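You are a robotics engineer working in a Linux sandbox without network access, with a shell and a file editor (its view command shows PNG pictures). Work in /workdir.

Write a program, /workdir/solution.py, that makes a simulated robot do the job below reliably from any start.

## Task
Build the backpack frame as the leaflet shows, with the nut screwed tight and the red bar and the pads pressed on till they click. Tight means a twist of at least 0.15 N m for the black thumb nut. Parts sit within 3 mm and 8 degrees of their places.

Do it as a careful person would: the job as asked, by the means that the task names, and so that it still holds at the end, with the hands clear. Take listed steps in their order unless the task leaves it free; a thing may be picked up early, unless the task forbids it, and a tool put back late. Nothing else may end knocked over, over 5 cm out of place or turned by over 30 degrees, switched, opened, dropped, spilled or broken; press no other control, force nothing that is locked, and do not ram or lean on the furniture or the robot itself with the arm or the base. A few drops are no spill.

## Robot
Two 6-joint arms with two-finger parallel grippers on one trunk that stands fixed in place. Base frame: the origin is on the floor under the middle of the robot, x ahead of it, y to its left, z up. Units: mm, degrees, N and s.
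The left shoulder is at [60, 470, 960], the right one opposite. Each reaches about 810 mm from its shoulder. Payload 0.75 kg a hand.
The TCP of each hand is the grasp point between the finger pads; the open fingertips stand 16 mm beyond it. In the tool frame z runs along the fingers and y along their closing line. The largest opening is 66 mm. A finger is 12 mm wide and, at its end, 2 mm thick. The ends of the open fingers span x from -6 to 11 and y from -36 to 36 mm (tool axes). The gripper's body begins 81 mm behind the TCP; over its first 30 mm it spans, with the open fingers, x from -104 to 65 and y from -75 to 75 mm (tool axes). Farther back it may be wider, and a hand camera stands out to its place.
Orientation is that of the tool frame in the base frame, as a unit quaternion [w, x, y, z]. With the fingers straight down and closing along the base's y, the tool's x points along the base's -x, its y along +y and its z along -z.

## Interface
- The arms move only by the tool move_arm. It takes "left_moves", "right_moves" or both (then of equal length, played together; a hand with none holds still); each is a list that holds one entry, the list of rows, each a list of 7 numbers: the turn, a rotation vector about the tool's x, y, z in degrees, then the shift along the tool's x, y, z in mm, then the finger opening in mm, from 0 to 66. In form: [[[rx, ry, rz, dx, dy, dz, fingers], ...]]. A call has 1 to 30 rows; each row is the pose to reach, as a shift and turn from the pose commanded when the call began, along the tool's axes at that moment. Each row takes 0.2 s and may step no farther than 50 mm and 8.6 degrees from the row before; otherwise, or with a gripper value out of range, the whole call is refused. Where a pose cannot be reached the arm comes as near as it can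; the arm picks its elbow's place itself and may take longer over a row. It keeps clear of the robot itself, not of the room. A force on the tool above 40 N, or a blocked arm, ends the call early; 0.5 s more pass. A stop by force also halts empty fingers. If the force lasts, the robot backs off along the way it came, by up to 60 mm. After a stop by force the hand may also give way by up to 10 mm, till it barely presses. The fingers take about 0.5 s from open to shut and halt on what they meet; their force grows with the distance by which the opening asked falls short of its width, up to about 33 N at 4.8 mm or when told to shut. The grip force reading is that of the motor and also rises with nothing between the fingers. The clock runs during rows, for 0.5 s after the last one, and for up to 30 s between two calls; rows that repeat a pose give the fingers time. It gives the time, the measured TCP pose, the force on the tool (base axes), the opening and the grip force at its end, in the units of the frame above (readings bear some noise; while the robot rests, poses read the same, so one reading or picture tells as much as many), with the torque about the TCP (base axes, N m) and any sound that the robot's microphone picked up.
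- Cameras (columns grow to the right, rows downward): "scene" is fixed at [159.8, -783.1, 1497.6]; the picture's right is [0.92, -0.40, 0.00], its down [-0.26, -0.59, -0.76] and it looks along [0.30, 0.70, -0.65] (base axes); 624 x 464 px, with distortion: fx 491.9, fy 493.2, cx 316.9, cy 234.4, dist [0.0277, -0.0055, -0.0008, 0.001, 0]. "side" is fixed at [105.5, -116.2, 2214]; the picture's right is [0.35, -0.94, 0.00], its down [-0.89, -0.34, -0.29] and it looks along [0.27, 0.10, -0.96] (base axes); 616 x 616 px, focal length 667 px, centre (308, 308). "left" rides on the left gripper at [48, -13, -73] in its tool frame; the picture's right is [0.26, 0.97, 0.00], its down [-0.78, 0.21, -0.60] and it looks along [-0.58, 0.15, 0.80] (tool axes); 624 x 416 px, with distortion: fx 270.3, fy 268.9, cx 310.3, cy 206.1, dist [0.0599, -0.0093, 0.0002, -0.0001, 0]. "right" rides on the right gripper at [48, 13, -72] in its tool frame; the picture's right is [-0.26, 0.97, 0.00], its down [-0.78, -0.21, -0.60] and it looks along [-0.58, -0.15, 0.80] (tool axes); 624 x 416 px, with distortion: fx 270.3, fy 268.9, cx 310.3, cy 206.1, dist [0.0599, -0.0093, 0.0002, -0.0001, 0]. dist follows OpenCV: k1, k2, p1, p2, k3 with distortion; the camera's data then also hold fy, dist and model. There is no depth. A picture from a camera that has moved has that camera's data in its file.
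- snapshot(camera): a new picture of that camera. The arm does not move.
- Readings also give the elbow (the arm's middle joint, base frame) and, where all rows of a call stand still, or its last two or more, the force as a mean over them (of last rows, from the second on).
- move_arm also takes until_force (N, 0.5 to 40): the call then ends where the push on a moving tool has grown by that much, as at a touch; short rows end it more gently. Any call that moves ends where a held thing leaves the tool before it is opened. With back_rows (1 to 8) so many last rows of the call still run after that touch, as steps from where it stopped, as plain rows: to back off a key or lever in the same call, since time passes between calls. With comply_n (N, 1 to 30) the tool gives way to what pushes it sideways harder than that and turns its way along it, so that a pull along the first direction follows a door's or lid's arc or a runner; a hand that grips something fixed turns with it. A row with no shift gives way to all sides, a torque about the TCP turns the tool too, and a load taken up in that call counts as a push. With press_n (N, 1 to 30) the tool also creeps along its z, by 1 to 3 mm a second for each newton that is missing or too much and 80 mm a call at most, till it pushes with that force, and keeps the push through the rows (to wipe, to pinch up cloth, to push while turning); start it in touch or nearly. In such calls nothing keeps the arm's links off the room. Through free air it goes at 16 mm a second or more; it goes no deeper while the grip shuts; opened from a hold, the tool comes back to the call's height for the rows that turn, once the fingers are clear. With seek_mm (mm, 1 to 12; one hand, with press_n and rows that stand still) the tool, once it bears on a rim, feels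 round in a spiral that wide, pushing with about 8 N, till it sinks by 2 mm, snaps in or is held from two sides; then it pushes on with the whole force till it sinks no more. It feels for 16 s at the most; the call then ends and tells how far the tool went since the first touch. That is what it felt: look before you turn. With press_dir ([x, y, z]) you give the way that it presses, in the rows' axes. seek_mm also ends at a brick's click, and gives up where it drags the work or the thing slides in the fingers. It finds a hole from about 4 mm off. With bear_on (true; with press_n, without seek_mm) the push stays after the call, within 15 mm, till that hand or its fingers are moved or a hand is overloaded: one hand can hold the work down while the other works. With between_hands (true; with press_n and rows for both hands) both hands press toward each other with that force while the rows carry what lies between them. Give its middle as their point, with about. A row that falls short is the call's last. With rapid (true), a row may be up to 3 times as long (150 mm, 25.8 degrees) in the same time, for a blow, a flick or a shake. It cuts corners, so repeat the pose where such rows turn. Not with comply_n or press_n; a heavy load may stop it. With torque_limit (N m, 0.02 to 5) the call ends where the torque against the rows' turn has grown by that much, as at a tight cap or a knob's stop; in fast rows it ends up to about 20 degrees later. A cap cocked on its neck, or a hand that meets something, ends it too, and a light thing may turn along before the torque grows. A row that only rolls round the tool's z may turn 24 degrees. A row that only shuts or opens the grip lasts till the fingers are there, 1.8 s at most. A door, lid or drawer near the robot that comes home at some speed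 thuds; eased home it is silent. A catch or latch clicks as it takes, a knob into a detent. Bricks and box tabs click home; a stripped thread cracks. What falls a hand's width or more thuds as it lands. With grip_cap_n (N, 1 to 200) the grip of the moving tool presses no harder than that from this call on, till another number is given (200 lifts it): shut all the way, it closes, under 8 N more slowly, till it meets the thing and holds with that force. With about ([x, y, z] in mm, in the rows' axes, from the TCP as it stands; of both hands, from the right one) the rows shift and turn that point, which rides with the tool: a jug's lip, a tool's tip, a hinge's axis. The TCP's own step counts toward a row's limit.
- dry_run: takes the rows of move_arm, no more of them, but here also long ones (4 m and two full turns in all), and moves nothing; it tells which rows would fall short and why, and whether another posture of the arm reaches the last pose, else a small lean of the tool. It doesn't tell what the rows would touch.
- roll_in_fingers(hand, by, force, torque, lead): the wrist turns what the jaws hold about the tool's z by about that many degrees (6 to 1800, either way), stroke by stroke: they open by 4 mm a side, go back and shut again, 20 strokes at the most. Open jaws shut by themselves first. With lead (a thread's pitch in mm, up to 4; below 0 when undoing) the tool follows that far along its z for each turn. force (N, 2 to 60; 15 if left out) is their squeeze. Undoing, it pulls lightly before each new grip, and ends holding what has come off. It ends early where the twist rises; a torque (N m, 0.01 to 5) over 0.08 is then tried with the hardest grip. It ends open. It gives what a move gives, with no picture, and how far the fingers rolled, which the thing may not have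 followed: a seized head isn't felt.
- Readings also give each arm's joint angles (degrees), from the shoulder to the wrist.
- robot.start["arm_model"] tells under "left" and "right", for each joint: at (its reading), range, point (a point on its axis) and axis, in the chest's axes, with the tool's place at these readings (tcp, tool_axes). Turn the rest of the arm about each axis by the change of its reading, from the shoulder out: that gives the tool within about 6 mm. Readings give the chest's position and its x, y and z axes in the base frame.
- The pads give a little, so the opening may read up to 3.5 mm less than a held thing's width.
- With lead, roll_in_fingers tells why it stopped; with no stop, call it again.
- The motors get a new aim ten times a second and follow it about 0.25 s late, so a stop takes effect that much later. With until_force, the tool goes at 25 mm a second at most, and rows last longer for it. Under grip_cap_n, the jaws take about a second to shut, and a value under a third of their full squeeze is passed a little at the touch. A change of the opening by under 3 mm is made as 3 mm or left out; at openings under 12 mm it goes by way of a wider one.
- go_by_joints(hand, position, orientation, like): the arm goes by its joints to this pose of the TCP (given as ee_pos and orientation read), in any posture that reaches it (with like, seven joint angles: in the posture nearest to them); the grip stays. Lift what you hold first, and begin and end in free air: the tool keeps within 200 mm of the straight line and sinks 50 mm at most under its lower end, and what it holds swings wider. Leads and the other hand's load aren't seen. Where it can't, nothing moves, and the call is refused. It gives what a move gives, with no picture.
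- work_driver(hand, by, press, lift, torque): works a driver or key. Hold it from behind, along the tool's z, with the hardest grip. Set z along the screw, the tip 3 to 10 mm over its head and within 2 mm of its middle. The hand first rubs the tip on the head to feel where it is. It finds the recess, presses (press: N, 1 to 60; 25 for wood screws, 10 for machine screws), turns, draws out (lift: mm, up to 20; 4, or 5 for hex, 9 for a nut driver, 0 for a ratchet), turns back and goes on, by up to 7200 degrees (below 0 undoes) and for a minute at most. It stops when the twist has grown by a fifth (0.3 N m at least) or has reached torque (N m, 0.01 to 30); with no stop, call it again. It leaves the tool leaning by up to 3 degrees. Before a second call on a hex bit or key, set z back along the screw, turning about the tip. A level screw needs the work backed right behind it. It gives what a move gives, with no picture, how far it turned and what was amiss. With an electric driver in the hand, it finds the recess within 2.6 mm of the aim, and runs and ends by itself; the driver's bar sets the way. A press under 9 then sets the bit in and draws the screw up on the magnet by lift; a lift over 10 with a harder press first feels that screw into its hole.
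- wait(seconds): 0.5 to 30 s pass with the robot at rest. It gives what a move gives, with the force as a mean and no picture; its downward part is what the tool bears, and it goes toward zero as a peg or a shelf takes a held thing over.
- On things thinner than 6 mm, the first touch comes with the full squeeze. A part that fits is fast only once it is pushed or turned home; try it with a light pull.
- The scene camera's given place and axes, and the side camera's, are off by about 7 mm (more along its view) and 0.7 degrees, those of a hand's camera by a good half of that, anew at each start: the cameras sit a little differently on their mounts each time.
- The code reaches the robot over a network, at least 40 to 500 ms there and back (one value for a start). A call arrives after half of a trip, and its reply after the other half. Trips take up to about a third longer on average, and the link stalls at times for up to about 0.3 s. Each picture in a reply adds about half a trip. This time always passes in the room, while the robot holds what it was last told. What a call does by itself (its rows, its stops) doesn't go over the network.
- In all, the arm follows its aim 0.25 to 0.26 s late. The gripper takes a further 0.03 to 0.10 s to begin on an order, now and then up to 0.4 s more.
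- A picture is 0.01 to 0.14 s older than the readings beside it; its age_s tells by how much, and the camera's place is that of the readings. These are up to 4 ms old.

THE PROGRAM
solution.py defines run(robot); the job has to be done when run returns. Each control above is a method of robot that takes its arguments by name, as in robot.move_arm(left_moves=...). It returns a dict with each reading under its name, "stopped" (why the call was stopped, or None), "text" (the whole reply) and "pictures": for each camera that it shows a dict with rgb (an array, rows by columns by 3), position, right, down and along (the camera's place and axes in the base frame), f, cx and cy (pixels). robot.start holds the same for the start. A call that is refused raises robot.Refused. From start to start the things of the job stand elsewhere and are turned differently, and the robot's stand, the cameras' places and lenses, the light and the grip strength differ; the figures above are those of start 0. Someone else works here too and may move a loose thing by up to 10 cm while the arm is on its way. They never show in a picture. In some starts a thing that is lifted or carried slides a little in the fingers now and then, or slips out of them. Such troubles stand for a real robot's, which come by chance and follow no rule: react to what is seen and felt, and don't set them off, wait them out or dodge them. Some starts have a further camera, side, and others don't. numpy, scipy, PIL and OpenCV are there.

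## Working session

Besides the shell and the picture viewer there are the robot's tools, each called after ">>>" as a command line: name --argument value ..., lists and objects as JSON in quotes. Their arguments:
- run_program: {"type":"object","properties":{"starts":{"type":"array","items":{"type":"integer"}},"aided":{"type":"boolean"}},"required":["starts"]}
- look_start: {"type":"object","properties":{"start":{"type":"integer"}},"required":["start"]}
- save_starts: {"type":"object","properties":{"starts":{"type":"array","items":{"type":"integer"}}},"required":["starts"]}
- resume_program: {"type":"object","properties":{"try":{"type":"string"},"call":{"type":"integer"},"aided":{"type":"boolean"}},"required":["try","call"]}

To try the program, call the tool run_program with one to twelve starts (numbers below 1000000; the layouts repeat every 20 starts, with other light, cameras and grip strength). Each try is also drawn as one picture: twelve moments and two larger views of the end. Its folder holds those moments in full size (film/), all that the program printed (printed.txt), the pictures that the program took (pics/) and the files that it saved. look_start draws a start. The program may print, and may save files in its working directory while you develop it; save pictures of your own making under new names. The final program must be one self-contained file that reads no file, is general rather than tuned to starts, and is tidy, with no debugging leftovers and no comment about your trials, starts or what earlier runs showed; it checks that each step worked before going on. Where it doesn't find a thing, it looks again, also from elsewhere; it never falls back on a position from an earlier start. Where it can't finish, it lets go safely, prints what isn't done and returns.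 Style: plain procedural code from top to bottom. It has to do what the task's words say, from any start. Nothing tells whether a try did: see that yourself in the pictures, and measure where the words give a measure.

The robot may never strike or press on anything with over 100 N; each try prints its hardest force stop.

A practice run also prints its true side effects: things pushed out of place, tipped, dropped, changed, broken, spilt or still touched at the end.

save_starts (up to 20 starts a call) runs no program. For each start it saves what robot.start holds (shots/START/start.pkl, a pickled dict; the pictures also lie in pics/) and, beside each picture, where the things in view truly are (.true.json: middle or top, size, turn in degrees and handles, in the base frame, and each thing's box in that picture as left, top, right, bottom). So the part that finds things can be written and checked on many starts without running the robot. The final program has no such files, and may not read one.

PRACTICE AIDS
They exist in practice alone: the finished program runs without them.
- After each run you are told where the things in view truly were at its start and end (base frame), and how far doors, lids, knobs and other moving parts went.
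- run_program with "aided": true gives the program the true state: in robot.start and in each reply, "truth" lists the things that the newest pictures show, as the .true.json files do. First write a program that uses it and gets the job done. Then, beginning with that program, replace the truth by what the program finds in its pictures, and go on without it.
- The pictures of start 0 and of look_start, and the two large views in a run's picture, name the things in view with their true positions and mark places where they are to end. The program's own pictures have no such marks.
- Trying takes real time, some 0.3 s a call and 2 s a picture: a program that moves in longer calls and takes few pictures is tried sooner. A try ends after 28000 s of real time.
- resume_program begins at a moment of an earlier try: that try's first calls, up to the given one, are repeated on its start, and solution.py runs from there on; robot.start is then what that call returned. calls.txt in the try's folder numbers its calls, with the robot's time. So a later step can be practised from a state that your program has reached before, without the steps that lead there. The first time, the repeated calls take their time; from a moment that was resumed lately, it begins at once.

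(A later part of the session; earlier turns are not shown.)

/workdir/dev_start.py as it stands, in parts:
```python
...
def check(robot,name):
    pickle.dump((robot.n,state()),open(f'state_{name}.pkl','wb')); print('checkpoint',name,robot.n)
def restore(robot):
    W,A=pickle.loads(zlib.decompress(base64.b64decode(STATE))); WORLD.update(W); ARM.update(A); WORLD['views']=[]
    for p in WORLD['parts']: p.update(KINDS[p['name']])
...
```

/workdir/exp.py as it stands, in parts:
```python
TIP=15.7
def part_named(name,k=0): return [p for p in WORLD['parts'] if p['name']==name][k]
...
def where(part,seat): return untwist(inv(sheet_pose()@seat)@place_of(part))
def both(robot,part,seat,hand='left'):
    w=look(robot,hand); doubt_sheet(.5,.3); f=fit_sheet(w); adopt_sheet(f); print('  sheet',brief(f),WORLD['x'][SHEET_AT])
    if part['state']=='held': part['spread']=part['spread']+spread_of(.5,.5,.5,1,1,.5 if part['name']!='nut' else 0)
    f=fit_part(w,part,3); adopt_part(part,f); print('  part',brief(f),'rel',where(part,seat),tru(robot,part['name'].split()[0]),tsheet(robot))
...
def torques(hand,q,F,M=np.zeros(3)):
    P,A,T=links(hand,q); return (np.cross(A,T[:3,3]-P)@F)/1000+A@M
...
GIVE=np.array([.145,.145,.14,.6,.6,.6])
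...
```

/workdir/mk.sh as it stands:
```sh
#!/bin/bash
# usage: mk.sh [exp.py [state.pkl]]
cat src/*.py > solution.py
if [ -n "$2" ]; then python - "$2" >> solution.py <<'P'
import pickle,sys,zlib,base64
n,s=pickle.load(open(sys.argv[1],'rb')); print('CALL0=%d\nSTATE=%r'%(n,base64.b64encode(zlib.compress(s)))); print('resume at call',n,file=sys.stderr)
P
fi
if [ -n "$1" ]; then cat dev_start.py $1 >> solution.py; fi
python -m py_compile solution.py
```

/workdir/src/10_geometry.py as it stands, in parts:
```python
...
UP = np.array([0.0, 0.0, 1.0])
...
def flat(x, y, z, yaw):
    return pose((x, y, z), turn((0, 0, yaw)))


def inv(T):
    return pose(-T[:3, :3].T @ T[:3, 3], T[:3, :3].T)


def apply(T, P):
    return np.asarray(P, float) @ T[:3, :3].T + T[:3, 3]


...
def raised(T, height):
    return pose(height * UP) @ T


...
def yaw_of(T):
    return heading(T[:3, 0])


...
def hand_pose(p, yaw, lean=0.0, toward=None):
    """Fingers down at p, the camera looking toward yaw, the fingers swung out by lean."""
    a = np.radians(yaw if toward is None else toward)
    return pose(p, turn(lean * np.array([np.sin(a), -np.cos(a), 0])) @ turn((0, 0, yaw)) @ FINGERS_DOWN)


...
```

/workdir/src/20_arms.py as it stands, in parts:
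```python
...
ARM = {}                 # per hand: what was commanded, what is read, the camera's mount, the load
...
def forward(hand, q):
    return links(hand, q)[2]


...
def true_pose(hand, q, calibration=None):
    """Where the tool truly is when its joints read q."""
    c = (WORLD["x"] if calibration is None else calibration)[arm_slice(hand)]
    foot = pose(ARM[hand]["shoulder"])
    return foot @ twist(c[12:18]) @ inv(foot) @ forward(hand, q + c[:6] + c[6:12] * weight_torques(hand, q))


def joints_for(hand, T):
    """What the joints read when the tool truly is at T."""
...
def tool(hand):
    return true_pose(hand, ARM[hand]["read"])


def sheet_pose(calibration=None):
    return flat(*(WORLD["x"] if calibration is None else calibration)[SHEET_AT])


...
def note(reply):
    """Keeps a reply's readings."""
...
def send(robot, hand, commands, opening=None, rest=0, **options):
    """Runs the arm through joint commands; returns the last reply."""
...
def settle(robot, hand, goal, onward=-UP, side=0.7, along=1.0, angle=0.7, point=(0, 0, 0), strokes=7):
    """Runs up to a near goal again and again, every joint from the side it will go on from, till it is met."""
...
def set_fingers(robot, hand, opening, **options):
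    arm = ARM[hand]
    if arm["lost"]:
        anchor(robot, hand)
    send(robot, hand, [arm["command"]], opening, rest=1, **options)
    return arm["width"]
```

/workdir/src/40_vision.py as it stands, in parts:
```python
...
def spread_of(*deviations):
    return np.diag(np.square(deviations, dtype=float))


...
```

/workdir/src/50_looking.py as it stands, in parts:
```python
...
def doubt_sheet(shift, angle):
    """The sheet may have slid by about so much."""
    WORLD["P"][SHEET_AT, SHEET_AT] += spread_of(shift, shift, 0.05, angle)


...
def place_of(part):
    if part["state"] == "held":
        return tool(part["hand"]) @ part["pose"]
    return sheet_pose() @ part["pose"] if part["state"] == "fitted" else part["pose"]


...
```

```bash
cd /workdir && cat src/30_shapes.py src/40_vision.py
```

```text
# ---------------------------------------------------------------- shapes

def ring(a, b, r, z, at=(0, 0)):
    """Corners of a rounded a x b rectangle at height z."""
    arc = np.radians(np.linspace(0, 90, 7)) if r > 0 else np.zeros(1)
    corners = [np.c_[sx * (a / 2 - r) + r * np.cos(arc + k * np.pi / 2), sy * (b / 2 - r) + r * np.sin(arc + k * np.pi / 2)]
               for k, (sx, sy) in enumerate(((1, 1), (-1, 1), (-1, -1), (1, -1)))]
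    return np.c_[np.vstack(corners) + at, np.full(4 * len(arc), z)]


def disc(d, z, at=(0, 0), n=24):
    w = np.arange(n) * 2 * np.pi / n
    return np.c_[at[0] + d / 2 * np.cos(w), at[1] + d / 2 * np.sin(w), np.full(n, z)]


def solid(look, *rings, unseen=None):
    """A convex piece; look names the contrast at its outline, unseen picks edges that show none."""
    V = np.vstack(rings)
    hull = ConvexHull(V)
    faces = hull.equations[:, :3]
    pairs = [(np.delete(tri, k), faces[[i, j]]) for i, (tri, beside) in enumerate(zip(hull.simplices, hull.neighbors))
             for k, j in enumerate(beside) if j > i and faces[i] @ faces[j] < 0.99999]
    ends, normals = np.array([p[0] for p in pairs]), np.array([p[1] for p in pairs])
    keep = ~unseen(V[ends]) if unseen else np.ones(len(ends), bool)
    return dict(look=look, V=V, ends=ends[keep], normals=normals[keep], planes=np.unique(hull.equations.round(5), axis=0))


def box(look, a, b, low, high, at=(0, 0), r=0, unseen=None):
    return solid(look, ring(a, b, r, low, at), ring(a, b, r, high, at), unseen=unseen)


def mark(look, V):
    """A flat figure on a top face."""
    V = np.asarray(V, float)
    ends = np.c_[np.arange(len(V)), np.roll(np.arange(len(V)), -1)]
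    ends = ends[np.linalg.norm(V[ends[:, 1]] - V[ends[:, 0]], axis=1) > 1e-6]
    out = np.cross(V[ends[:, 1]] - V[ends[:, 0]], UP)
    return dict(look=look, V=V, ends=ends, out=out / np.linalg.norm(out, axis=1, keepdims=True))


def sheet_shape():
    """Origin in the middle of the top face, x toward the pegs."""
    def sill(E):
        return (np.abs(E[:, :, 2]).max(1) < 0.01) & (np.abs(E[:, 0, 0] - E[:, 1, 0]) < 0.01)

    shape = [mark("light", ring(300, 180, 22, 0)), box("dark", 7.6, 29.9, 0, 6.9, (-18, 0)),
             solid("dark", disc(32, 0, (-82, 0)), disc(32, 13.1, (-82, 0))),
             solid(None, disc(17, 13, (-82, 0), 8), disc(9, 28, (-82, 0), 8))]
    for s in (-1, 1):
        peg = (122, 28 * s)
        shape += [box("dark", 28.9, 19.3, 0, 15, (-126.6, 62 * s), unseen=sill),
                  box("dark", 21.8, 19.3, 0, 15, (11, 62 * s), unseen=sill), box("dark", 29.9, 7.6, 0, 6.9, (62, 27 * s)),
                  solid("dark", disc(6.9, 0, peg, 12), disc(6.9, 9.6, peg, 12), disc(4.8, 11, peg, 12))]
    return shape


def finger(opening, side, back):
    """Corners of one finger from its tip to the tool's z = back."""
    tip = np.array([[-1.67, 0, 15.7], [8.28, 0, 15.7], [8.28, 1.78, 15.7], [-1.67, 1.78, 15.7]])
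    far = np.array([[-14.21, 3.42, -20], [15.52, 3.42, -20], [15.52, 17.19, -20], [-14.21, 17.19, -20]])
    return (np.vstack([tip, tip + (15.7 - back) / 35.7 * (far - tip)]) + (0, opening / 2, 0)) * (1, side, 1)


def knuckle(opening, side):
    a = np.radians(np.arange(-30, 121, 15))
    x, z = np.r_[13.5 + 15 * np.cos(a), 22.5, -15, -15], np.r_[-52.5 + 15 * np.sin(a), -75, -75, -52.5]
    return np.vstack([np.c_[x, np.full(len(x), side * (opening / 2 + y)), z] for y in (14, 26)])


def stay_shape():
    rings = [disc(d, x, (0, 5), 16)[:, [2, 0, 1]] for d, x in ((6.8, -125), (9.7, -121.8), (9.7, 121.8), (6.8, 125))]
    return [solid("copper", *rings)]


def bar_shape():
    """The arrow points along -y."""
    top = np.vstack([ring(155.8, 33.9, 0, 16)[:2], ring(155.8, 33.9, 4.5, 16)[14:]])
    return [mark("red", top), mark("white", [(0, -10.6, 16), (15.9, 9.9, 16), (-15.9, 9.9, 16)]), box(None, 154, 32, 0, 15.9)]


def plate_shape():
    slots = [mark("hole", ring(6.25, 26, 0, 5, (x, 0))) for x in (-66, 66)]
    return [box("teal", 169.3, 47.5, 0, 5, r=18), mark("hole", ring(15.3, 15.3, 0, 5))] + slots


def nut_shape():
    return [solid("black", disc(25.1, 0.3), disc(25.1, 10.7), disc(23, 11.7)), mark("dark", disc(8.5, 11.7, n=12))]


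def pad_shape(a, b, height, r, edge):
    levels = ((1.9, 0), (0, 2.8), (0, height - edge), (0.3 * edge, height - 0.3 * edge), (edge, height))
    return [solid("foam", *[ring(a - 2 * inset, b - 2 * inset, r - inset, z) for inset, z in levels])]


# Each kind of part has its origin in the middle of its underside and x along its length.
KINDS = {
    "stay": dict(shape=stay_shape(), size=(250, 10, 10), corner=0, colour="copper", count=2, hand="right", lies=756),
    "bar": dict(shape=bar_shape(), size=(156, 34, 16), corner=2, colour="red", count=1, hand="left", lies=747),
    "plate": dict(shape=plate_shape(), size=(170, 48, 5), corner=18, colour="teal", count=1, hand="left", lies=755),
    "lumbar pad": dict(shape=pad_shape(73.8, 46.0, 21.6, 10.0, 3.4), size=(74, 46, 22), corner=10, colour="dark", count=1, hand="left", lies=746),
    "shoulder pad": dict(shape=pad_shape(65.3, 31.3, 17.4, 9.5, 2.3), size=(66, 32, 18), corner=10, colour="dark", count=2, hand="left", lies=746),
    "nut": dict(shape=nut_shape(), size=(25, 25, 12), corner=12.5, colour="dark", count=1, hand="left", lies=746),
}
# The bar may lie either way round, and the nut may lean steeply on the edge of its board.
POSTURES = {"bar": [(0, 0, 0, 0, 0, yaw) for yaw in (0, 180)],
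            "nut": [(-y / 9, x / 9, 0, x, y, 0) for x, y in ((0, 0), (28, 0), (-28, 0), (0, 28), (0, -28))]}
SHEET = dict(shape=sheet_shape(), size=(300, 180, 3), corner=22, colour="sheet", lies=740)


# ---------------------------------------------------------------- fitting outlines in pictures

# Mixes of red, green and blue that are higher inside a piece than around it.
CONTRAST = dict(dark=[(-.33, -.33, -.33)], light=[(1, 0, 0)], white=[(0, 1, 0)], red=[(1, -1.3, 0)], teal=[(-1.1, 0, 1)],
                hole=[(1, -.5, -.5), (0, -.5, -.5)], copper=[(1, 0, -1.4)], foam=[(0, -.6, .3), (1.6, -2.4, .8), (-1.1, 0, 1.1)],
                black=[(0, -1, 0), (1, -1, 0), (-.7, 0, .7)])


def project(view, P):
    x, y = P[..., 0] / P[..., 2], P[..., 1] / P[..., 2]
    k1, k2, p1, p2, k3 = view["dist"]
    r = np.minimum(x * x + y * y, 3.0)
    g = 1 + r * (k1 + r * (k2 + r * k3))
    return np.stack([view["f"] * (x * g + 2 * p1 * x * y + p2 * (r + 2 * x * x)) + view["cx"],
                     view["fy"] * (y * g + p1 * (r + 2 * y * y) + 2 * p2 * x * y) + view["cy"]], -1)


def in_sight(view, C):
    """Pixels of the camera-frame points C, and which of them are in the picture and clear of the fingers."""
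    uv = project(view, np.maximum(C, (-np.inf, -np.inf, 1)))
    height, width = view["hidden"].shape
    u, v = np.clip(uv[..., 0] + 0.5, 0, width - 1).astype(int), np.clip(uv[..., 1] + 0.5, 0, height - 1).astype(int)
    return uv, (C[..., 2] > 20) & ~view["hidden"][v, u], (v, u)


def hidden_by_fingers(view, camera_on_tool, opening):
    mask = np.zeros(view["rgb"].shape[:2], np.uint8)
    t = np.linspace(0, 1, 12)[:, None, None, None]
    for V in [finger(opening, s, -72) for s in (-1, 1)] + [knuckle(opening, s) for s in (-1, 1)]:
        C = apply(inv(camera_on_tool), (V[:, None] * t + V[None] * (1 - t)).reshape(-1, 3))
        cv2.fillConvexPoly(mask, cv2.convexHull(project(view, C[C[:, 2] > 3]).round().astype(np.int32)), 1)
    return cv2.dilate(mask, cv2.getStructuringElement(cv2.MORPH_ELLIPSE, (9, 9))) > 0


def view_of(picture, gains=(1, 1, 1)):
    view = dict(picture, dist=np.array(picture.get("dist", np.zeros(5)), float), fy=picture.get("fy", picture["f"]))
    axes = np.array([picture["right"], picture["down"], picture["along"]]).T
    view["told"] = pose(picture["position"], Rotation.from_matrix(axes).as_matrix())
    colour = picture["rgb"].astype(np.float32) * np.float32(gains)
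    view["colour"] = colour / np.float32(np.percentile(colour[::4, ::4].mean(2), 90))
    view["hidden"] = np.pad(np.zeros(np.subtract(colour.shape[:2], 8), bool), 4, constant_values=True)
    return view


def entry(piece, eye, P):
    """Where the rays from eye to P (at 1) enter a convex piece; inf where they miss it."""
    a = piece["planes"][:, :3] @ eye + piece["planes"][:, 3]
    b = (P - eye) @ piece["planes"][:, :3].T
    t = -a / np.where(b == 0, 1e-12, b)
    first, last = np.where(b < 0, t, 0).max(1), np.where(b >= 0, t, np.inf).min(1)
    return np.where(first < last, first, np.inf)


def outline(view, shape, T, others=(), gap=5.0):
    """Samples of the visible outline of a shape at T; others are (shape, pose) that may hide it. Camera frame."""
    eye, rows = inv(T)[:3, 3], []
    for k, piece in enumerate(shape):
        E = piece["V"][piece["ends"]]
        if "planes" in piece:
            facing = ((eye - E[:, 0])[:, None] * piece["normals"]).sum(2)
            edges, out = np.flatnonzero(facing[:, 0] * facing[:, 1] < 0), piece["normals"].sum(1)
        else:
            edges, out = np.flatnonzero(eye[2] > E[:, 0, 2]), piece["out"]
        if piece["look"] is None or not len(edges):
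            continue
        E, C = E[edges], apply(T, E[edges])
        z = np.maximum(C[..., 2], 25)
        length = np.minimum(np.linalg.norm(C[:, 0, :2] / z[:, :1] - C[:, 1, :2] / z[:, 1:], axis=1) * view["f"], 900)
        n = np.maximum(np.round(length / gap), 1).astype(int)
        i = np.repeat(np.arange(len(E)), n)
        t = (np.arange(len(i)) - (np.cumsum(n) - n)[i] + 0.5) / n[i]
        t = t * z[i, 0] / (t * z[i, 0] + (1 - t) * z[i, 1])
        d = E[i, 1] - E[i, 0]
        rows.append(np.c_[E[i, 0] + t[:, None] * d, d, out[edges][i], np.minimum(length / n / gap, 1)[i], np.full(len(i), k), edges[i], t])
    S = np.vstack(rows)
    S = S[in_sight(view, apply(T, S[:, :3]))[1]]
    P, d, owner = S[:, :3], S[:, 3:6] / np.linalg.norm(S[:, 3:6], axis=1, keepdims=True), S[:, 10].astype(int)
    C, looks = apply(T, P), np.array([str(piece["look"]) for piece in shape])[owner]
    aside = np.cross(d, P - eye)
    aside *= np.sign((aside * S[:, 6:9]).sum(1, keepdims=True)) / (np.linalg.norm(aside, axis=1, keepdims=True) + 1e-9)
    aside *= C[:, 2:] * 2.5 / view["f"]
    clear = np.ones(len(S), bool)
    for k, piece in enumerate(shape):
        if "planes" in piece:
            t = entry(piece, eye, P + aside)
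            clear &= (owner == k) | ~((t < 0.98) | np.isfinite(t) & (looks == piece["look"]))
    for other, where in others:
        X = inv(where) @ T
        for piece in other:
            if "planes" in piece:
                t = entry(piece, apply(X, eye), apply(X, np.vstack([P + aside, P - aside]))).reshape(2, -1).min(0)
                clear &= ~((t < 1) | np.isfinite(t) & (looks == piece["look"]))
    uv = project(view, C)
    normal = (project(view, apply(T, P + 0.1 * d)) - uv)[:, ::-1] * (1, -1)
    normal /= np.linalg.norm(normal, axis=1, keepdims=True) + 1e-12
    normal *= np.sign((normal * (project(view, apply(T, P + aside)) - uv)).sum(1, keepdims=True))
    return dict(P=P[clear], uv=uv[clear], normal=normal[clear], weight=S[clear, 9], look=looks[clear], owner=owner[clear], edge=S[clear, 11].astype(int), t=S[clear, 12])


def slopes(view, o, reach):
    """The fall of contrast along each sample's normal, in half pixels up to reach either way."""
    s = np.arange(-reach - 2, reach + 2.01, 0.5)
    along = o["normal"][:, ::-1] * (-1, 1)
    uv = o["uv"][:, None] + s[:, None] * o["normal"][:, None]
    colour = sum(cv2.remap(view["colour"], np.float32(uv + k * along[:, None]), None, cv2.INTER_LINEAR,
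                           borderMode=cv2.BORDER_REPLICATE) for k in (-1, 0, 1))
    fall = (colour[:, :-4] + colour[:, 1:-3] - colour[:, 3:-1] - colour[:, 4:]) / 6
    g = np.zeros(fall.shape[:2], np.float32)
    for look in set(o["look"]):
        g[o["look"] == look] = (fall[o["look"] == look] @ np.transpose(CONTRAST[look])).max(2)
    return s[2:-2], g


def find_edges(view, o, reach):
    """Each sample's distance to the nearest good edge, in pixels, and how clear that edge is."""
    s, g = slopes(view, o, reach)
    peak = np.zeros_like(g)
    peak[:, 1:-1] = np.where((g[:, 1:-1] >= g[:, :-2]) & (g[:, 1:-1] > g[:, 2:]), g[:, 1:-1], 0)
    k = np.clip(np.argmax(np.sqrt(np.maximum(peak, 0)) * np.exp(-0.5 * (s / reach) ** 2), 1), 1, len(s) - 2)
    i = np.arange(len(k))
    a, b, c = g[i, k - 1], g[i, k], g[i, k + 1]
    return s[k] + 0.25 * np.clip((a - c) / np.minimum(a - 2 * b + c, -1e-9), -1, 1), np.clip((peak[i, k] - 0.02) / 0.06, 0, 1)


def jacobian(view, o, T, x):
    """Pixels along the normals per unit of the twist x, for a shape at T @ twist(x)."""
    base = project(view, apply(T @ twist(x), o["P"]))
    return np.array([((project(view, apply(T @ twist(x + d), o["P"])) - base) * o["normal"]).sum(1)
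                     for d in 0.01 * np.eye(6)]).T / 0.01


def rough_twists(view, shape, T, spread, others, keep):
    """The most promising twists, found by trying many against blurred edges."""
    o = outline(view, shape, T, others, gap=7)
    if len(o["P"]) < 8:
        return []
    J, root, rng = jacobian(view, o, T, np.zeros(6)), np.linalg.cholesky(spread), np.random.default_rng(0)
    J = J @ root
    s, g = slopes(view, o, int(np.clip(2.5 * np.linalg.norm(J, axis=1).max(), 6, 70)))
    X = rng.normal(size=(1500, 6))
    for blur, scatter in ((5, 0.35), (3, 0.15), (2, 0.07), (1, 0)):
        soft = cv2.GaussianBlur(cv2.dilate(np.clip(g, 0, 0.2), np.ones((1, 2 * blur + 1))), (0, 1), blur * 1.5)
        k = np.clip(np.round((X @ J.T - s[0]) * 2).astype(int), 0, len(s) - 1)
        best = X[np.argsort(0.001 * (X ** 2).sum(1) - soft[np.arange(len(g)), k] @ o["weight"] / o["weight"].sum())[:25]]
        X = np.repeat(best, 60, 0) + rng.normal(size=X.shape) * scatter * rng.random((len(X), 1))
    return list(best[:keep] @ root.T)


def refine(view, shape, T, spread, others, x):
    prior = np.linalg.inv(spread)
    for reach in (8, 5, 3, 2, 2):
        o = outline(view, shape, T @ twist(x), others)
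        if len(o["P"]) < 8:
            return None
        (off, clear), J, step = find_edges(view, o, reach), jacobian(view, o, T, x), np.zeros(6)
        for scale in (reach, reach / 2, reach / 3, reach / 3):
            w = clear * o["weight"] / (1 + ((off - J @ step) / scale) ** 2) ** 2 / (reach / 2) ** 2
            information = J.T @ (w[:, None] * J) + prior
            step = np.linalg.solve(information, J.T @ (w * off) - prior @ x)
        x = x + step
    met = (np.abs(off - J @ step) < 1.0) * clear * o["weight"]
    return dict(T=T @ twist(x), x=x, met=met.sum(), share=met.sum() / o["weight"].sum(), surprise=x @ prior @ x, o=o, r=off - J @ step, q=clear,
                spread=np.linalg.inv(information))


def fit(view, shape, T, spread, others=(), tries=2):
    """The shape's pose in the camera frame near T, given the covariance spread of its twist; None if out of sight."""
    starts = [np.zeros(6)] + rough_twists(view, shape, T, spread, others, tries)
    found = [f for f in (refine(view, shape, T, spread, others, x) for x in starts) if f]
    return max(found, key=lambda f: f["met"] * f["share"] - 0.3 * f["surprise"], default=None)


def spread_of(*deviations):
    return np.diag(np.square(deviations, dtype=float))


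def carried(spread, T):
    """The covariance of a twist in one frame, seen as a twist of the frame T within it."""
    A = np.array([untwist(inv(T) @ twist(d) @ T) for d in 0.001 * np.eye(6)]).T / 0.001
    return A @ spread @ A.T
```

```bash
cd /workdir && cat src/45_maps.py src/50_looking.py src/60_survey.py
```

```text
# ---------------------------------------------------------------- the table seen from above

CELL, MAP_CORNER, MAP_SIZE = 2.0, np.array([200.0, -760.0]), (350, 760)
MAP_XY = np.stack(np.meshgrid(*map(np.arange, MAP_SIZE), indexing="ij"), -1) * CELL + MAP_CORNER
MAT_HUE = (-0.37, -0.18)     # log(red / green) and log(blue / green) where the sheet is grey


def hues(colour):
    light = np.log(cv2.GaussianBlur(colour, (0, 0), 0.8) + 0.01)
    return light[..., 0] - light[..., 1], light[..., 2] - light[..., 1]


def white_balance(view):
    a, b = hues(view["colour"])
    mat = (np.abs(a - MAT_HUE[0]) < 0.2) & (np.abs(b - MAT_HUE[1]) < 0.15) & (view["colour"].mean(2) > 0.25)
    if mat.sum() < 2000:
        return np.ones(3)
    return np.exp([MAT_HUE[0] - np.median(a[mat]), 0, MAT_HUE[1] - np.median(b[mat])])


def classes(view):
    """For each colour, a picture that is 1 where it shows."""
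    if "classes" not in view:
        a, b = hues(view["colour"])
        mat = (a > -0.6) & (a < -0.16) & (b > -0.35) & (b < -0.04)
        wood = (a > 0.08) & (a < 0.34) & (b > -0.46) & (b < -0.15)
        light = view["colour"].mean(2)
        ground = light[(mat | wood) & ~view["hidden"]]
        light = light / (np.percentile(ground, 65) if len(ground) > 3000 else 0.6)
        grey = np.hypot(a - 0.01, b - 0.02) < 0.15
        copper = cv2.morphologyEx(np.uint8((a > 0.1) & (a < 0.75) & (b < -0.5)), cv2.MORPH_CLOSE, np.ones((7, 7)))
        view["classes"] = dict(mat=mat, wood=wood & (light > 0.5), ground=mat | wood, sheet=grey & (light > 1.05), copper=copper, red=(a > 0.6) & (b > -0.25),
                               teal=(a < -0.6) & (b > -0.12), dark=grey & (light < 1.4) | (light < 0.33) & (np.abs(a) < 0.5) & ~mat)
    return view["classes"]


def from_above(view, colour, z):
    """The map of one colour on the level z: 1 or 0 where this view shows it, nan elsewhere."""
    if z not in view.setdefault("levels", {}):
        view["levels"][z] = in_sight(view, apply(inv(camera(view)), np.dstack([MAP_XY, np.full(MAP_SIZE, z)])))[1:]
    seen, pixels = view["levels"][z]
    return np.where(seen, np.float32(classes(view)[colour][pixels]), np.float32("nan"))


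def agreed(views, colour, levels, share, unseen):
    """The map of where more than that share of the views show a colour; unseen stands where none shows anything."""
    stack = np.array([from_above(view, colour, z) for view in views for z in levels])
    seen = np.isfinite(stack).sum(0)
    return np.where(seen > 0, np.nansum(stack, 0) > share * seen, unseen)


def footprint(kind, T, grow=0.0):
    a, b, _ = kind["size"]
    return apply(T, ring(a + 2 * grow, b + 2 * grow, max(kind["corner"] + grow, 0), 0))[:, :2]


def painted(outlines):
    """A map that is set inside the convex outlines."""
    image = np.zeros(MAP_SIZE, np.uint8)
    for points in outlines:
        cells = np.round((np.asarray(points)[:, :2] - MAP_CORNER) / CELL)[:, ::-1].astype(np.int32)
        cv2.fillConvexPoly(image, cv2.convexHull(cells), 1)
    return image > 0


def at_cells(image, xy):
    cells = np.clip(np.round((xy - MAP_CORNER) / CELL).astype(int), 0, np.subtract(MAP_SIZE, 1))
    return image[cells[..., 0], cells[..., 1]]


def likely_places(views, kind, taken, count):
    """Flat poses at which a kind's footprint best matches its colour, away from the outlines taken."""
    a, b, height = kind["size"]
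    levels = [kind["lies"] + height * share for share in ((0.3, 0.7) if height > 10 else (0.8,))]
    shown = np.float32(np.where(painted(taken), 0, agreed(views, kind["colour"], levels, 0.7, 0.3)))
    bare = np.maximum(agreed(views, "ground", levels, 0.3, 0.5), painted([] if kind is SHEET else [footprint(SHEET, sheet_pose())]))
    crowded = np.float32(np.maximum(shown, 0.7 - 0.7 * bare))
    reach = int(np.hypot(a, b) / 2 / CELL) + 8
    x, y = np.mgrid[-reach:reach + 1, -reach:reach + 1] * CELL
    best, best_yaw = np.full(MAP_SIZE, -1.0), np.zeros(MAP_SIZE)
    for yaw in np.arange(0, 180, 180 if a == b else np.clip(np.degrees(0.5 * b / a), 2, 8)):
        c, s, r = np.cos(np.radians(yaw)), np.sin(np.radians(yaw)), kind["corner"]
        out = np.hypot(np.maximum(np.abs(c * x + s * y) - a / 2 + r, 0), np.maximum(np.abs(c * y - s * x) - b / 2 + r, 0)) - r
        inside, around = out <= 0, (out > 3) & (out < 11)
        score = cv2.filter2D(shown, -1, np.float32(inside / inside.sum())) - cv2.filter2D(crowded, -1, np.float32(around / around.sum()))
        best, best_yaw = np.maximum(score, best), np.where(score > best, yaw, best_yaw)
    best[np.linalg.norm(MAP_XY - ARM[views[0]["hand"]]["shoulder"][:2], axis=2) > 800] = -1
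    places = []
    while len(places) < count and best.max() > 0.3:
        cell = np.unravel_index(best.argmax(), MAP_SIZE)
        places.append(flat(*MAP_XY[cell], kind["lies"], best_yaw[cell]))
        best[painted([footprint(kind, places[-1], min(8, 0.3 * b))])] = -1
    return places


# ---------------------------------------------------------------- cameras and calibration

def set_up(robot):
    start = robot.start
    WORLD.update(x=np.zeros(52), P=spread_of(*ARM_SPREAD, *ARM_SPREAD, 0, 0, 1, 0), parts=[], views=[])
    for hand in HANDS:
        shoulder = np.round(start["chest position"]) + start["arm_model"][hand]["point"][1]
        ARM[hand] = dict(shoulder=shoulder, opening=66.0, lost=True, way=np.zeros(6), holds=None)
    note(start)
    for hand in HANDS:
        arm, view = ARM[hand], view_of(start["pictures"][hand])
        arm["mount"] = arm["told mount"] = inv(forward(hand, arm["read"])) @ view["told"]
        arm["gains"] = white_balance(view)
        find_mount(hand, start["pictures"][hand])


def find_mount(hand, picture):
    """Finds the camera's place on the hand from the open fingers in its picture."""
    arm = ARM[hand]
    tips = [solid("dark", finger(arm["width"], s, -20), unseen=lambda E: E[:, :, 2].max(1) < 0) for s in (-1, 1)]
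    told = inv(arm["told mount"])
    found = fit(view_of(picture), tips, told, carried(spread_of(3.5, 3.5, 7, 0.4, 0.4, 0.4), told), tries=5)
    if found and found["met"] > arm.get("mount met", 20):
        arm.update({"mount": inv(found["T"]), "mount met": found["met"]})


def view_from(hand, picture):
    arm = ARM[hand]
    view = view_of(picture, arm["gains"])
    view.update(hand=hand, q=joints(hand, view["told"] @ inv(arm["told mount"])))
    view["hidden"] |= hidden_by_fingers(view, arm["mount"], arm["width"])
    return view


def look(robot, hand):
    view = view_from(hand, robot.snapshot(camera=hand)["pictures"][hand])
    ARM[hand]["read"] = view["q"]
    return view


def camera(view, calibration=None):
    return true_pose(view["hand"], view["q"], calibration) @ mount(view["hand"], calibration)


def doubt_sheet(shift, angle):
    """The sheet may have slid by about so much."""
    WORLD["P"][SHEET_AT, SHEET_AT] += spread_of(shift, shift, 0.05, angle)


def fit_sheet(view):
    """Fits the sheet where the calibration expects it, without adopting the result."""
    x = WORLD["x"]
    T = inv(camera(view)) @ sheet_pose()
    J = np.zeros((6, 52))
    for k in np.r_[arm_slice(view["hand"]), SHEET_AT]:
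        d = x + 0.001 * np.eye(52)[k]
        J[:, k] = untwist(inv(T) @ inv(camera(view, d)) @ sheet_pose(d)) / 0.001
    spread = J @ WORLD["P"] @ J.T + carried(spread_of(0.25, 0.25, 0.25, 0.08, 0.08, 0.08), T)
    found = fit(view, SHEET["shape"], T, spread, in_the_way(view), tries=3)
    return found and dict(found, gain=WORLD["P"] @ J.T @ np.linalg.inv(spread), before=spread)


def adopt_sheet(found):
    """A Kalman step on both the arm's calibration and the sheet's place."""
    if not found or found["share"] < 0.6 or found["met"] < 30:
        return False
    WORLD["x"] += found["gain"] @ found["x"]
    WORLD["P"] -= found["gain"] @ (found["before"] - found["spread"]) @ found["gain"].T
    WORLD["P"] = (WORLD["P"] + WORLD["P"].T) / 2
    return True


def place_of(part):
    if part["state"] == "held":
        return tool(part["hand"]) @ part["pose"]
    return sheet_pose() @ part["pose"] if part["state"] == "fitted" else part["pose"]


def in_the_way(view, but=SHEET):
    """The other things that may hide an outline, in the camera's frame."""
    things = [(part["shape"], place_of(part)) for part in WORLD["parts"] if part is not but]
    if but is not SHEET:
        things.append((SHEET["shape"], sheet_pose()))
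    return [(shape, inv(camera(view)) @ T) for shape, T in things]


def fit_part(view, part, tries=2):
    T = inv(camera(view)) @ place_of(part)
    own = part["state"] == "held" and part["hand"] == view["hand"]
    spread = part["spread"] + carried(spread_of(0.4, 0.4, 0.4, 0.12, 0.12, 0.12), T) * (0.01 if own else 1)
    found = fit(view, part["shape"], T, spread, in_the_way(view, part), tries)
    return found and dict(found, gain=part["spread"] @ np.linalg.inv(spread), before=spread)


def adopt_part(part, found, share=0.6):
    if not found or found["share"] < share or found["met"] < 8:
        return False
    part["pose"] = part["pose"] @ twist(found["gain"] @ found["x"])
    part["spread"] = part["spread"] - found["gain"] @ (found["before"] - found["spread"]) @ found["gain"].T
    part["spread"] += spread_of(0.3, 0.3, 0.3, 0.6, 0.6, 0.3)
    return True


def coverage(view, kind, T):
    """The share of a thing's rim that a view shows."""
    a, b, height = kind["size"]
    t = np.linspace(-0.5, 0.5, 7)[:, None]
    rim = np.vstack([t * (a, 0, 0) + (0, s * b / 2, height) for s in (-1, 1)] + [t * (0, b, 0) + (s * a / 2, 0, height) for s in (-1, 1)])
    return in_sight(view, apply(inv(camera(view)) @ T, rim))[1].mean()


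def find_sheet(view):
    """Searches a whole view for the sheet, either way round."""
    x, P, found = WORLD["x"].copy(), WORLD["P"].copy(), []
    for T in likely_places([view], SHEET, [], 3):
        for yaw in (yaw_of(T), yaw_of(T) + 180):
            WORLD.update(x=np.r_[x[:48], T[0, 3], T[1, 3], x[50] or 743, wrap(yaw)], P=P.copy())
            doubt_sheet(15, 5)
            f = fit_sheet(view)
            if f and f["share"] > 0.8 and f["met"] > 70:
                found.append((f, WORLD["x"], WORLD["P"]))
    f, WORLD["x"], WORLD["P"] = max(found, key=lambda c: c[0]["met"], default=(None, x, P))
    return adopt_sheet(f)


def find_parts(views, names):
    """Searches the views for the parts of these kinds that are still missing."""
    for name, kind in KINDS.items():
        missing = kind["count"] - sum(part["name"] == name for part in WORLD["parts"])
        if name not in names or not missing:
            continue
        taken = [footprint(part, place_of(part), 2) for part in WORLD["parts"] if part["colour"] == kind["colour"]]
        if kind["colour"] == "dark":
            taken += [apply(sheet_pose(), piece["V"]) for piece in SHEET["shape"][1:]]
        found = []
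        for T in likely_places(views, kind, taken, missing + 3):
            ways = [confirmed(views, name, T @ twist(np.array(x))) for x in POSTURES.get(name, [(0, 0, 0, 0, 0, 0)])]
            found += sorted(filter(None, ways), key=lambda part: -part["score"])[:1]
        for part in sorted(found, key=lambda part: -part["score"]):
            beside = [other for other in WORLD["parts"] if np.linalg.norm(place_of(other)[:3, 3] - part["pose"][:3, 3]) < 16]
            if missing and not beside:
                WORLD["parts"].append(part)
                missing -= 1


def confirmed(views, name, T):
    """A loose part near T if its outline shows there in the best views, else None."""
    kind = KINDS[name]
    pitch = np.degrees(9 / kind["size"][0])
    roll = 1e-3 if name == "stay" else np.degrees(7 / kind["size"][1])
    part = dict(kind, name=name, state="loose", pose=T, spread=spread_of(4, 4, 4, roll, pitch, 1e-3 if name == "nut" else pitch))
    met, shown = 0.0, 6.0
    for view in sorted(views, key=lambda view: np.linalg.norm((camera(view) - T)[:3, 3]) / 600 - coverage(view, kind, T))[:3]:
        found = coverage(view, kind, T) > (0.35 if met else 0.55) and fit_part(view, part, tries=3)
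        if found:
            adopt_part(part, found)
            met, shown = met + found["met"], shown + found["met"] / max(found["share"], 0.01)
    part["score"] = met / shown
    print('      cand', name, T[:2, 3], round(yaw_of(T)), round(met), round(part["score"],2), part["pose"][:3, 3], round(tilt_of(part["pose"])))
    return part if part["score"] > 0.62 else None

# ---------------------------------------------------------------- getting about and looking round

CLEAR = 825.0     # the height at which empty fingers pass over everything on the table


def travel(robot, hand, goal, clear=CLEAR, opening=None):
    """Up, across and down to goal."""
    now = tool(hand)
    if np.linalg.norm((goal - now)[:2, 3]) > 15 or miss_of(hand, goal)[2] > 10:
        if now[2, 3] < clear - 3:
            move(robot, hand, raised(now, clear - now[2, 3]), 15)
        if goal[2, 3] < clear - 3:
            move(robot, hand, raised(goal, clear - goal[2, 3]), opening=opening)
    return move(robot, hand, goal, 25 if goal[2, 3] > clear - 3 else 12, opening)


def bearing(hand, p):
    return heading(np.subtract(p[:2], ARM[hand]["shoulder"][:2]))


def vantage(hand, target, distance, yaw, lean=0):
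    """A pose from which the camera sees target just beyond the fingertips, leaning out as far as the reach needs."""
    for out in range(lean, 61, 5):
        T = hand_pose((0, 0, 0), yaw, out, bearing(hand, target))
        T[:3, 3] = target - T[:3, :3] @ (48 - 0.25 * distance, 0, distance - 73)
        T[:3, 3] = np.maximum(T[:3, 3], (290, -np.inf, CLEAR - 10 + max(out - 25, 0)))
        if slack(hand, T) > 1:
            return T
    return None


def look_at(robot, hand, target, distance, yaw, lean=0):
    """A view of target with open fingers, or None if the arm has no place for it."""
    T = vantage(hand, np.asarray(target, float), distance, yaw, lean)
    if T is None:
        return None
    travel(robot, hand, T, opening=66)
    return look(robot, hand)


def park(robot, hand):
    shoulder = ARM[hand]["shoulder"]
    travel(robot, hand, hand_pose((380, shoulder[1] * 0.85, 930), 0), opening=ARM[hand]["opening"])


def see_sheet(view):
    """Updates the sheet from a view; if it is not where it was, searches the whole view."""
    return view is not None and (adopt_sheet(fit_sheet(view)) or find_sheet(view))


def first_find_sheet(robot):
    for hand in ("right", "left"):
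        if find_sheet(view_from(hand, robot.start["pictures"][hand])):
            return
    for x, y in ((500, 0), (500, -150), (500, 150), (400, 0), (600, 0)):
        view = look_at(robot, "right", (x, y, 743), 330, 10)
        if view and find_sheet(view):
            return
    raise Trouble("the frame sheet was not found")


def calibrate(robot, hand):
    """Looks at the sheet from several sides, which calibrates this arm."""
    side = 1 if hand == "left" else -1
    good = 0
    for k, (along, across, distance, yaw, lean) in enumerate((
            (40, -30, 290, 45, 0), (20, -90, 230, -10, 0), (60, 0, 170, -65, 5), (0, 20, 190, 20, 25), (80, -20, 160, 95, 0),
            (0, 0, 260, -30, 10), (40, 0, 220, 60, 15))):
        target = apply(sheet_pose(), (0, 0, 0)) + (across, side * along, 0)
        view = look_at(robot, hand, target, distance, bearing(hand, target) + side * yaw, lean)
        if view and k == 0:
            find_mount(hand, view)
        if see_sheet(view):
            WORLD["views"].append(view)
            good += 1
        if good == 5:
            return
    if good < 3:
        raise Trouble(f"the {hand} camera does not make out the frame sheet")


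def lacking(names):
    return [name for name in names if sum(part["name"] == name for part in WORLD["parts"]) < KINDS[name]["count"]]


def survey(robot, hand):
    """Looks over this hand's side of the table till all of its parts are found."""
    names = [name for name in KINDS if KINDS[name]["hand"] == hand]
    side, middle = 1 if hand == "left" else -1, sheet_pose()[:3, 3]
    rounds = (((60, 290, 0), (-40, 290, 0), (-150, 290, 0), (-60, 330, -70)), ((-120, 150, -60), (-100, 420, 0), (60, 200, -70), (60, 430, 40)),
              ((-130, 0, -30), (0, 0, 0), (130, 100, 0), (0, 300, -90), (-160, 300, 90)))
    views = []
    for spots in rounds:
        for x, y, yaw in spots:
            views += filter(None, [look_at(robot, hand, middle + (x, side * y, 0), 290, side * yaw)])
        find_parts(views, names)
        if not lacking(names):
            WORLD["views"] += views
            return
    raise Trouble("not found: " + ", ".join(lacking(names)))
```

```bash
cd /workdir && cat dev.py ll.py sub.py pr.sh; ls runs; ls runs/018_start18 runs/016_start18; cat runs/018_start18/printed.txt | cut -c1-260
```

```text
import glob,pickle,sys,time,ll,json
for f in sorted(glob.glob('/workdir/src/*.py')): exec(compile(open(f).read(),f,'exec'))
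np.set_printoptions(suppress=True,linewidth=180,precision=2,floatmode='fixed',sign=' ')
class Stub: pass
def boot(n):
    r=Stub(); r.start=pickle.load(open(f'/workdir/shots/{n%20}/start.pkl','rb')); set_up(r); return r
def draw(view,res,im=None,k=1):
    if im is None: im=cv2.resize((255*(view['rgb']/255.)**0.7).astype(np.uint8),None,fx=k,fy=k,interpolation=cv2.INTER_CUBIC)
    if res is None: return im
    o=res['o']; uv=project(view,apply(res['T'],o['P']))
    for p,r,q in zip(uv,res['r'],res['q']):
        c=(0,255,0) if abs(r)<1 and q>.3 else (255,0,0)
        cv2.circle(im,(int((p[0]+.5)*k*8-4),int((p[1]+.5)*k*8-4)),int(5+2*k),c,-1,cv2.LINE_AA,3)
    return im
def truth(n): return json.load(open(glob.glob(f'/workdir/shots/{n%20}/pics/*scene*.true.json')[0]))['things']
def replay(run):
    """views of a recorded run, with the final calibration"""
    L=pickle.load(open(f'/workdir/runs/{run}/log.pkl','rb')); V=[]
    for n,name,k,rep,st in L:
        if name=='snapshot':
            W,A=pickle.loads(st); WORLD.update(W); ARM.update(A); v=view_from(k['camera'],rep['pictures'][k['camera']]); v['n']=n; v['state']=st; v['truth']=rep.get('truth'); V.append(v)
    return V
def at(v):
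    W,A=pickle.loads(v['state']); WORLD.update(W); ARM.update(A); ARM[v['hand']]['read']=v['q']
def bright(v): return (255*np.clip(v['rgb']/np.percentile(v['rgb'],99.5),0,1)**.8).astype(np.uint8)
def crop(v,f,k=4,r=50,T=None):
    im=draw(v,f,k=k); c=np.clip(project(v,(f['T'] if T is None else T)[:3,3]).astype(int),0,(623,415))
    im=np.pad(im,((r*k,r*k),(r*k,r*k),(0,0)))
    return im[c[1]*k:(c[1]+2*r)*k,c[0]*k:(c[0]+2*r)*k]
import pickle,sys,cv2,numpy as np
def load(run): return pickle.load(open(f'runs/{run}/log.pkl','rb'))
def pics(run):
    out={}; last=None
    for tag,r,c in load(run):
        if 'snap' in tag:
            cam=tag.split('_')[1]
            k=tag[5:]
            while k in out: k+='+'
            out[k]=dict(r['pictures'][cam],read=last,cam=cam,truth=r.get('truth'))
        else: last=r
    return out
def show(ims,out='v/a.png',cols=2,scale=1.0,labels=None):
    ims=[cv2.resize(i,None,fx=scale,fy=scale,interpolation=cv2.INTER_AREA if scale<1 else cv2.INTER_CUBIC) for i in ims]
    h=max(i.shape[0] for i in ims); w=max(i.shape[1] for i in ims); rows=(len(ims)+cols-1)//cols
    M=np.zeros((rows*h,cols*w,3),np.uint8)
    for k,i in enumerate(ims):
        i=np.ascontiguousarray(i)
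        if labels: cv2.putText(i,str(labels[k]),(3,14),0,0.5,(255,255,0),1)
        M[k//cols*h:k//cols*h+i.shape[0],k%cols*w:k%cols*w+i.shape[1]]=i
    cv2.imwrite(out,M[...,::-1])
def sub(f,a,b):
    f='/workdir/src/'+f if '/' not in f else f
    s=open(f).read(); assert s.count(a)==1,(f,s.count(a),a); open(f,'w').write(s.replace(a,b))
#!/bin/bash
d=${1:-$(ls -d runs/* | tail -1)}; cat $d/printed.txt | sed 's/np.float64//g; s/array//g' | cut -c1-${2:-330}
002_start9
003_start0
004_start10
005_start2
005_start3
005_start6
006_start3
007_start3
008_start3
009_start18
009_start8
010_start15
010_start8
011_start18
012_start18
013_start18
014_start18
015_start18
016_start18
017_start18
018_start18
runs/016_start18:
calls.txt
film
film.png
log.pkl
pics
printed.txt
solution.py
state_nuthover.pkl
state_nuton.pkl
state_plate.pkl
state_platehover.pkl

runs/018_start18:
calls.txt
film
film.png
log.pkl
pics
printed.txt
solution.py
state_nearly.pkl
   turn 120 q5 119.26194552256239 tq 0.01223319110460311 F [-3.80  2.60  6.40] tcp [-82.55   0.27  43.86] w 24.5 None 393.2
   turn -115 q5 -114.83709850866965 tq 0.03274759545351243 F [-1.80  1.80  0.90] tcp [-81.73  -0.60  41.67] w 36.4 None 397.7
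   turn 115 q5 114.68747108730352 tq 0.016887324590936944 F [ 1.40  0.10  5.20] tcp [-82.20  -0.57  40.56] w 23.4 None 405.6
   turn -115 q5 -114.49713053281083 tq -0.012477222945462146 F [-2.20  0.80  1.40] tcp [-81.78  -0.51  40.37] w 36.4 None 410.3
   turn 115 q5 114.42149985672506 tq 0.06724490020421185 F [-2.60  1.30  3.70] tcp [-82.67  -1.12  39.19] w 24.5 None 423.5
   turn -115 q5 -114.40431601002753 tq -0.02256346458423891 F [-1.40  1.40  1.00] tcp [-82.77  -1.89  38.00] w 36.4 None 428.0
  sheet (73, np.float64(0.93), array([ 0.46, -0.33,  0.03, -0.04, -0.01,  0.20])) [ 428.43  107.40  743.62 -123.88]
  part (45, np.float64(0.77), array([ 0.31,  0.18, -1.62, -0.02, -0.04, -0.01])) rel [-0.50 -0.50  6.88  0.10  0.99 -0.00] [([477.0, 175.0, 773.0], -60.0, 0)] [([432.0, 107.0, 755.0], -124.0, 0)]
   turn 115 q5 114.62861298473797 tq 0.009638697119309488 F [-3.00  2.90  2.00] tcp [-82.53  -1.39  37.00] w 24.1 None 438.7
   turn -115 q5 -114.23113495469642 tq -0.03203952586564724 F [ 2.00 -2.80  0.30] tcp [-82.20  -1.03  37.09] w 36.0 None 443.4
   turn 115 q5 114.55434549801416 tq 0.05062058352061572 F [-1.60  1.70  2.00] tcp [-83.91  -1.11  35.89] w 23.4 None 455.4
   turn -115 q5 -114.53158977399278 tq -0.02105964183514261 F [ 0.00  0.20  1.70] tcp [-83.49  -1.06  36.00] w 36.4 None 459.9
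   turn 115 q5 114.65955681382218 tq -0.040586392883231764 F [ 2.00  0.30  5.30] tcp [-83.18  -1.47  34.91] w 24.5 None 469.0
   turn -115 q5 -114.80465512309316 tq -0.010030060931888884 F [ 0.20 -0.40  0.60] tcp [-83.99  -1.74  34.99] w 36.4 None 473.7
  sheet (66, np.float64(0.86), array([ 0.33, -0.06,  0.16, -0.04,  0.01,  0.39])) [ 428.28  107.11  743.66 -123.50]
  part (40, np.float64(0.7), array([ 0.23,  0.27, -2.27, -0.01, -0.01, -0.01])) rel [-0.46 -0.40  4.64  0.07  0.99 -0.00] [([477.0, 176.0, 771.0], -27.0, 0)] [([431.0, 107.0, 755.0], -124.0, 0)]
   < 284 move_arm stopped in row 15 (left hand): the torque grew by the amount asked; the commanded pose is now the measured one ['stopped in row 15 (left hand): the torque grew by the amount asked; the commanded pose is now the measured one']
   turn 115 q5 -7.9215093086646435 tq -0.07234150514765336 F [ 5.40 -2.80  2.50] tcp [-83.24  -0.99  34.36] w 23.8 None 480.1
checkpoint nearly 284
   turn 125.0 q5 0.11714220050021312 tq 0.18143485674420645 F [ 5.20 -4.50  2.70] tcp [-83.11  -1.02  34.37] w 23.8 None 481.2
   turn 135.0 q5 10.373676766059432 tq 0.11322067387583151 F [ 1.40 -0.70  1.80] tcp [-82.93  -1.63  34.67] w 23.8 None 482.4
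   turn 145.0 q5 20.435956478831237 tq 0.09381257156572045 F [ 0.60 -0.80  1.00] tcp [-82.64  -1.68  34.57] w 23.8 None 483.6
   turn 155.0 q5 30.658814134559684 tq 0.1440598549880158 F [ 0.10 -0.10 -0.40] tcp [-82.48  -1.71  34.56] w 23.8 None 484.7
   turn 165.0 q5 41.02052928609524 tq 0.06262096395039202 F [ 0.10 -0.10  0.70] tcp [-82.40  -1.65  34.57] w 23.8 None 485.9
   turn 175.0 q5 50.62430163253294 tq 0.07541583139784262 F [ 1.90 -1.20  1.20] tcp [-82.28  -1.67  34.57] w 23.8 None 487.1
   turn 185.0 q5 60.74371848535756 tq 0.06465192189993879 F [ 0.20 -2.00  0.60] tcp [-82.22  -1.75  34.47] w 23.8 None 488.2
   turn 195.0 q5 70.57562834552253 tq 0.10835009213424504 F [ 0.50 -1.00  1.30] tcp [-82.20  -1.74  34.47] w 23.8 None 489.4
   turn 205.0 q5 80.40762577893133 tq 0.12788481044820607 F [ 0.50 -0.90  0.40] tcp [-82.07  -1.77  34.48] w 23.8 None 490.7
   turn 215.0 q5 90.3130910982275 tq 0.1611684708132363 F [ 0.40 -1.10  0.10] tcp [-81.93  -1.79  34.47] w 23.8 None 491.9
   turn 225.0 q5 99.83963363772119 tq 0.23150683836678426 F [ 3.40 -3.30  2.00] tcp [-82.30  -1.42  34.47] w 23.8 None 493.0
   turn 235.0 q5 110.42081704388109 tq 0.14458913910145457 F [ 1.20 -0.80  0.60] tcp [-82.28  -2.00  34.49] w 23.8 None 494.2
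   turn 245.0 q5 120.87234476758684 tq 0.16111264348517826 F [ 1.10 -0.10 -0.10] tcp [-82.27  -1.99  34.49] w 23.4 None 495.5
   turn 255.0 q5 130.2967524006663 tq 0.09812502623200482 F [ 0.40 -0.20  0.50] tcp [-82.45  -1.74  34.47] w 23.4 None 496.6
   turn 265.0 q5 140.20811571171524 tq 0.17764863267834266 F [ 0.50 -1.00  0.90] tcp [-82.14  -1.65  34.48] w 23.4 None 497.8
   turn 275.0 q5 150.80275417885994 tq 0.125924597955192 F [-1.20 -0.40  0.50] tcp [-81.98  -1.68  34.47] w 23.4 None 499.0
   turn 285.0 q5 160.69934409378638 tq 0.11094644263454885 F [-0.80  0.60  0.10] tcp [-82.28  -1.98  34.49] w 23.4 None 500.1
   turn 295.0 q5 170.7595795450679 tq 0.0917692831125165 F [ 0.10 -0.70  0.50] tcp [-82.41  -1.81  34.48] w 23.4 None 501.3
   < 303 move_arm None ['left hand out of reach, approached as far as the arm can: row 3 (row 3: joint 6 at its end (1 is at the shoulder); short by 3.0 mm and 5.0 degrees)']
   turn 305.0 q5 172.79285510229775 tq 0.2546896370252458 F [-3.30  1.80  1.00] tcp [-82.18  -1.59  34.48] w 23.4 None 502.5
   < 304 move_arm None ['left hand out of reach, approached as far as the arm can: row 2 (row 2: joint 6 at its end (1 is at the shoulder); short by 2.0 mm and 6.0 degrees)']
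   turn 315.0 q5 172.65369568560035 tq 0.25088581966664036 F [-1.80  2.80  1.70] tcp [-82.06  -1.33  34.57] w 23.4 None 503.5
  sheet (5, np.float64(0.06), array([-0.24,  0.09, -0.03,  0.01,  0.00,  1.21])) [ 428.28  107.11  743.66 -123.50]
  part (27, np.float64(0.84), array([ 0.59, -0.56, -1.14,  0.00, -0.07,  0.01])) rel [-0.22 -0.63  3.88  0.12  0.97 -0.00] [([477.0, 174.0, 770.0], 39.0, 0)] [([397.0, 155.0, 755.0], -166.0, 0)]
```

```bash
cd /workdir && cat > exp0.py <<'E'
def main(robot):
    restore(robot); note(robot.start); h='left'; A=ARM[h]
    p=part_named('nut'); seat=flat(-82,0,18,yaw_of(inv(sheet_pose())@place_of(p)))
    p.update(state='fitted',pose=inv(sheet_pose())@place_of(p))
    def tq(r): return -np.array(r['left_wrist_torque'])@forward(h,A['read'])[:3,2]
    def turn_to(q5,step=8,dz=0,n=0,back=True,**o):
        c=A['command']; d=joints_for(h,raised(tool(h),dz))-joints_for(h,tool(h)); d[5]=q5-c[5]; k=int(abs(d[5])/step)+1
        F=GIVE*torques(h,A['read'],-n*UP)
        r=send(robot,h,[c+F+d*t for t in np.arange(1,k+1)/k],**o)
        print('   turn',q5,'q5 %.1f tq %.3f'%(A['read'][5],tq(r)),'F',A['force'],'tcp',apply(inv(sheet_pose())@tool(h),(0,0,0)),'w',A['width'],r.get('heard'),r['t'])
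        if n and back and not A['lost']: send(robot,h,[c+d])
        return r
    def over(high,q5):
        G=hand_pose(apply(sheet_pose(),(-82,0,high+TIP)),0); q=joints_for(h,G); q[5]=q5; return true_pose(h,q)
    c=A['command']; send(robot,h,[c-GIVE*torques(h,A['read'],-3*UP)])
    turn_to(120,dz=-.3,n=4)
    for i in range(14):
        set_fingers(robot,h,36); turn_to(-115,step=23)
        if i%3==2 or i>6:
            p['spread']=spread_of(.3,.3,3,.3,.3,1e-3); doubt_sheet(1,1); both(robot,p,seat)
        print('  settle',settle(robot,h,over(max(24,28-i),-115),side=.6))
        set_fingers(robot,h,0)
        if where(p,seat)[2]<2.0: break
        turn_to(115,dz=-.6,n=3 if i<2 else 0,torque_limit=0.12)
        if A['lost']: break
    check(robot,'nearly')
E
cat xlib.py exp0.py > exp.py && ./mk.sh exp.py runs/016_start18/state_nuton.pkl
```

```text
resume at call 250
```

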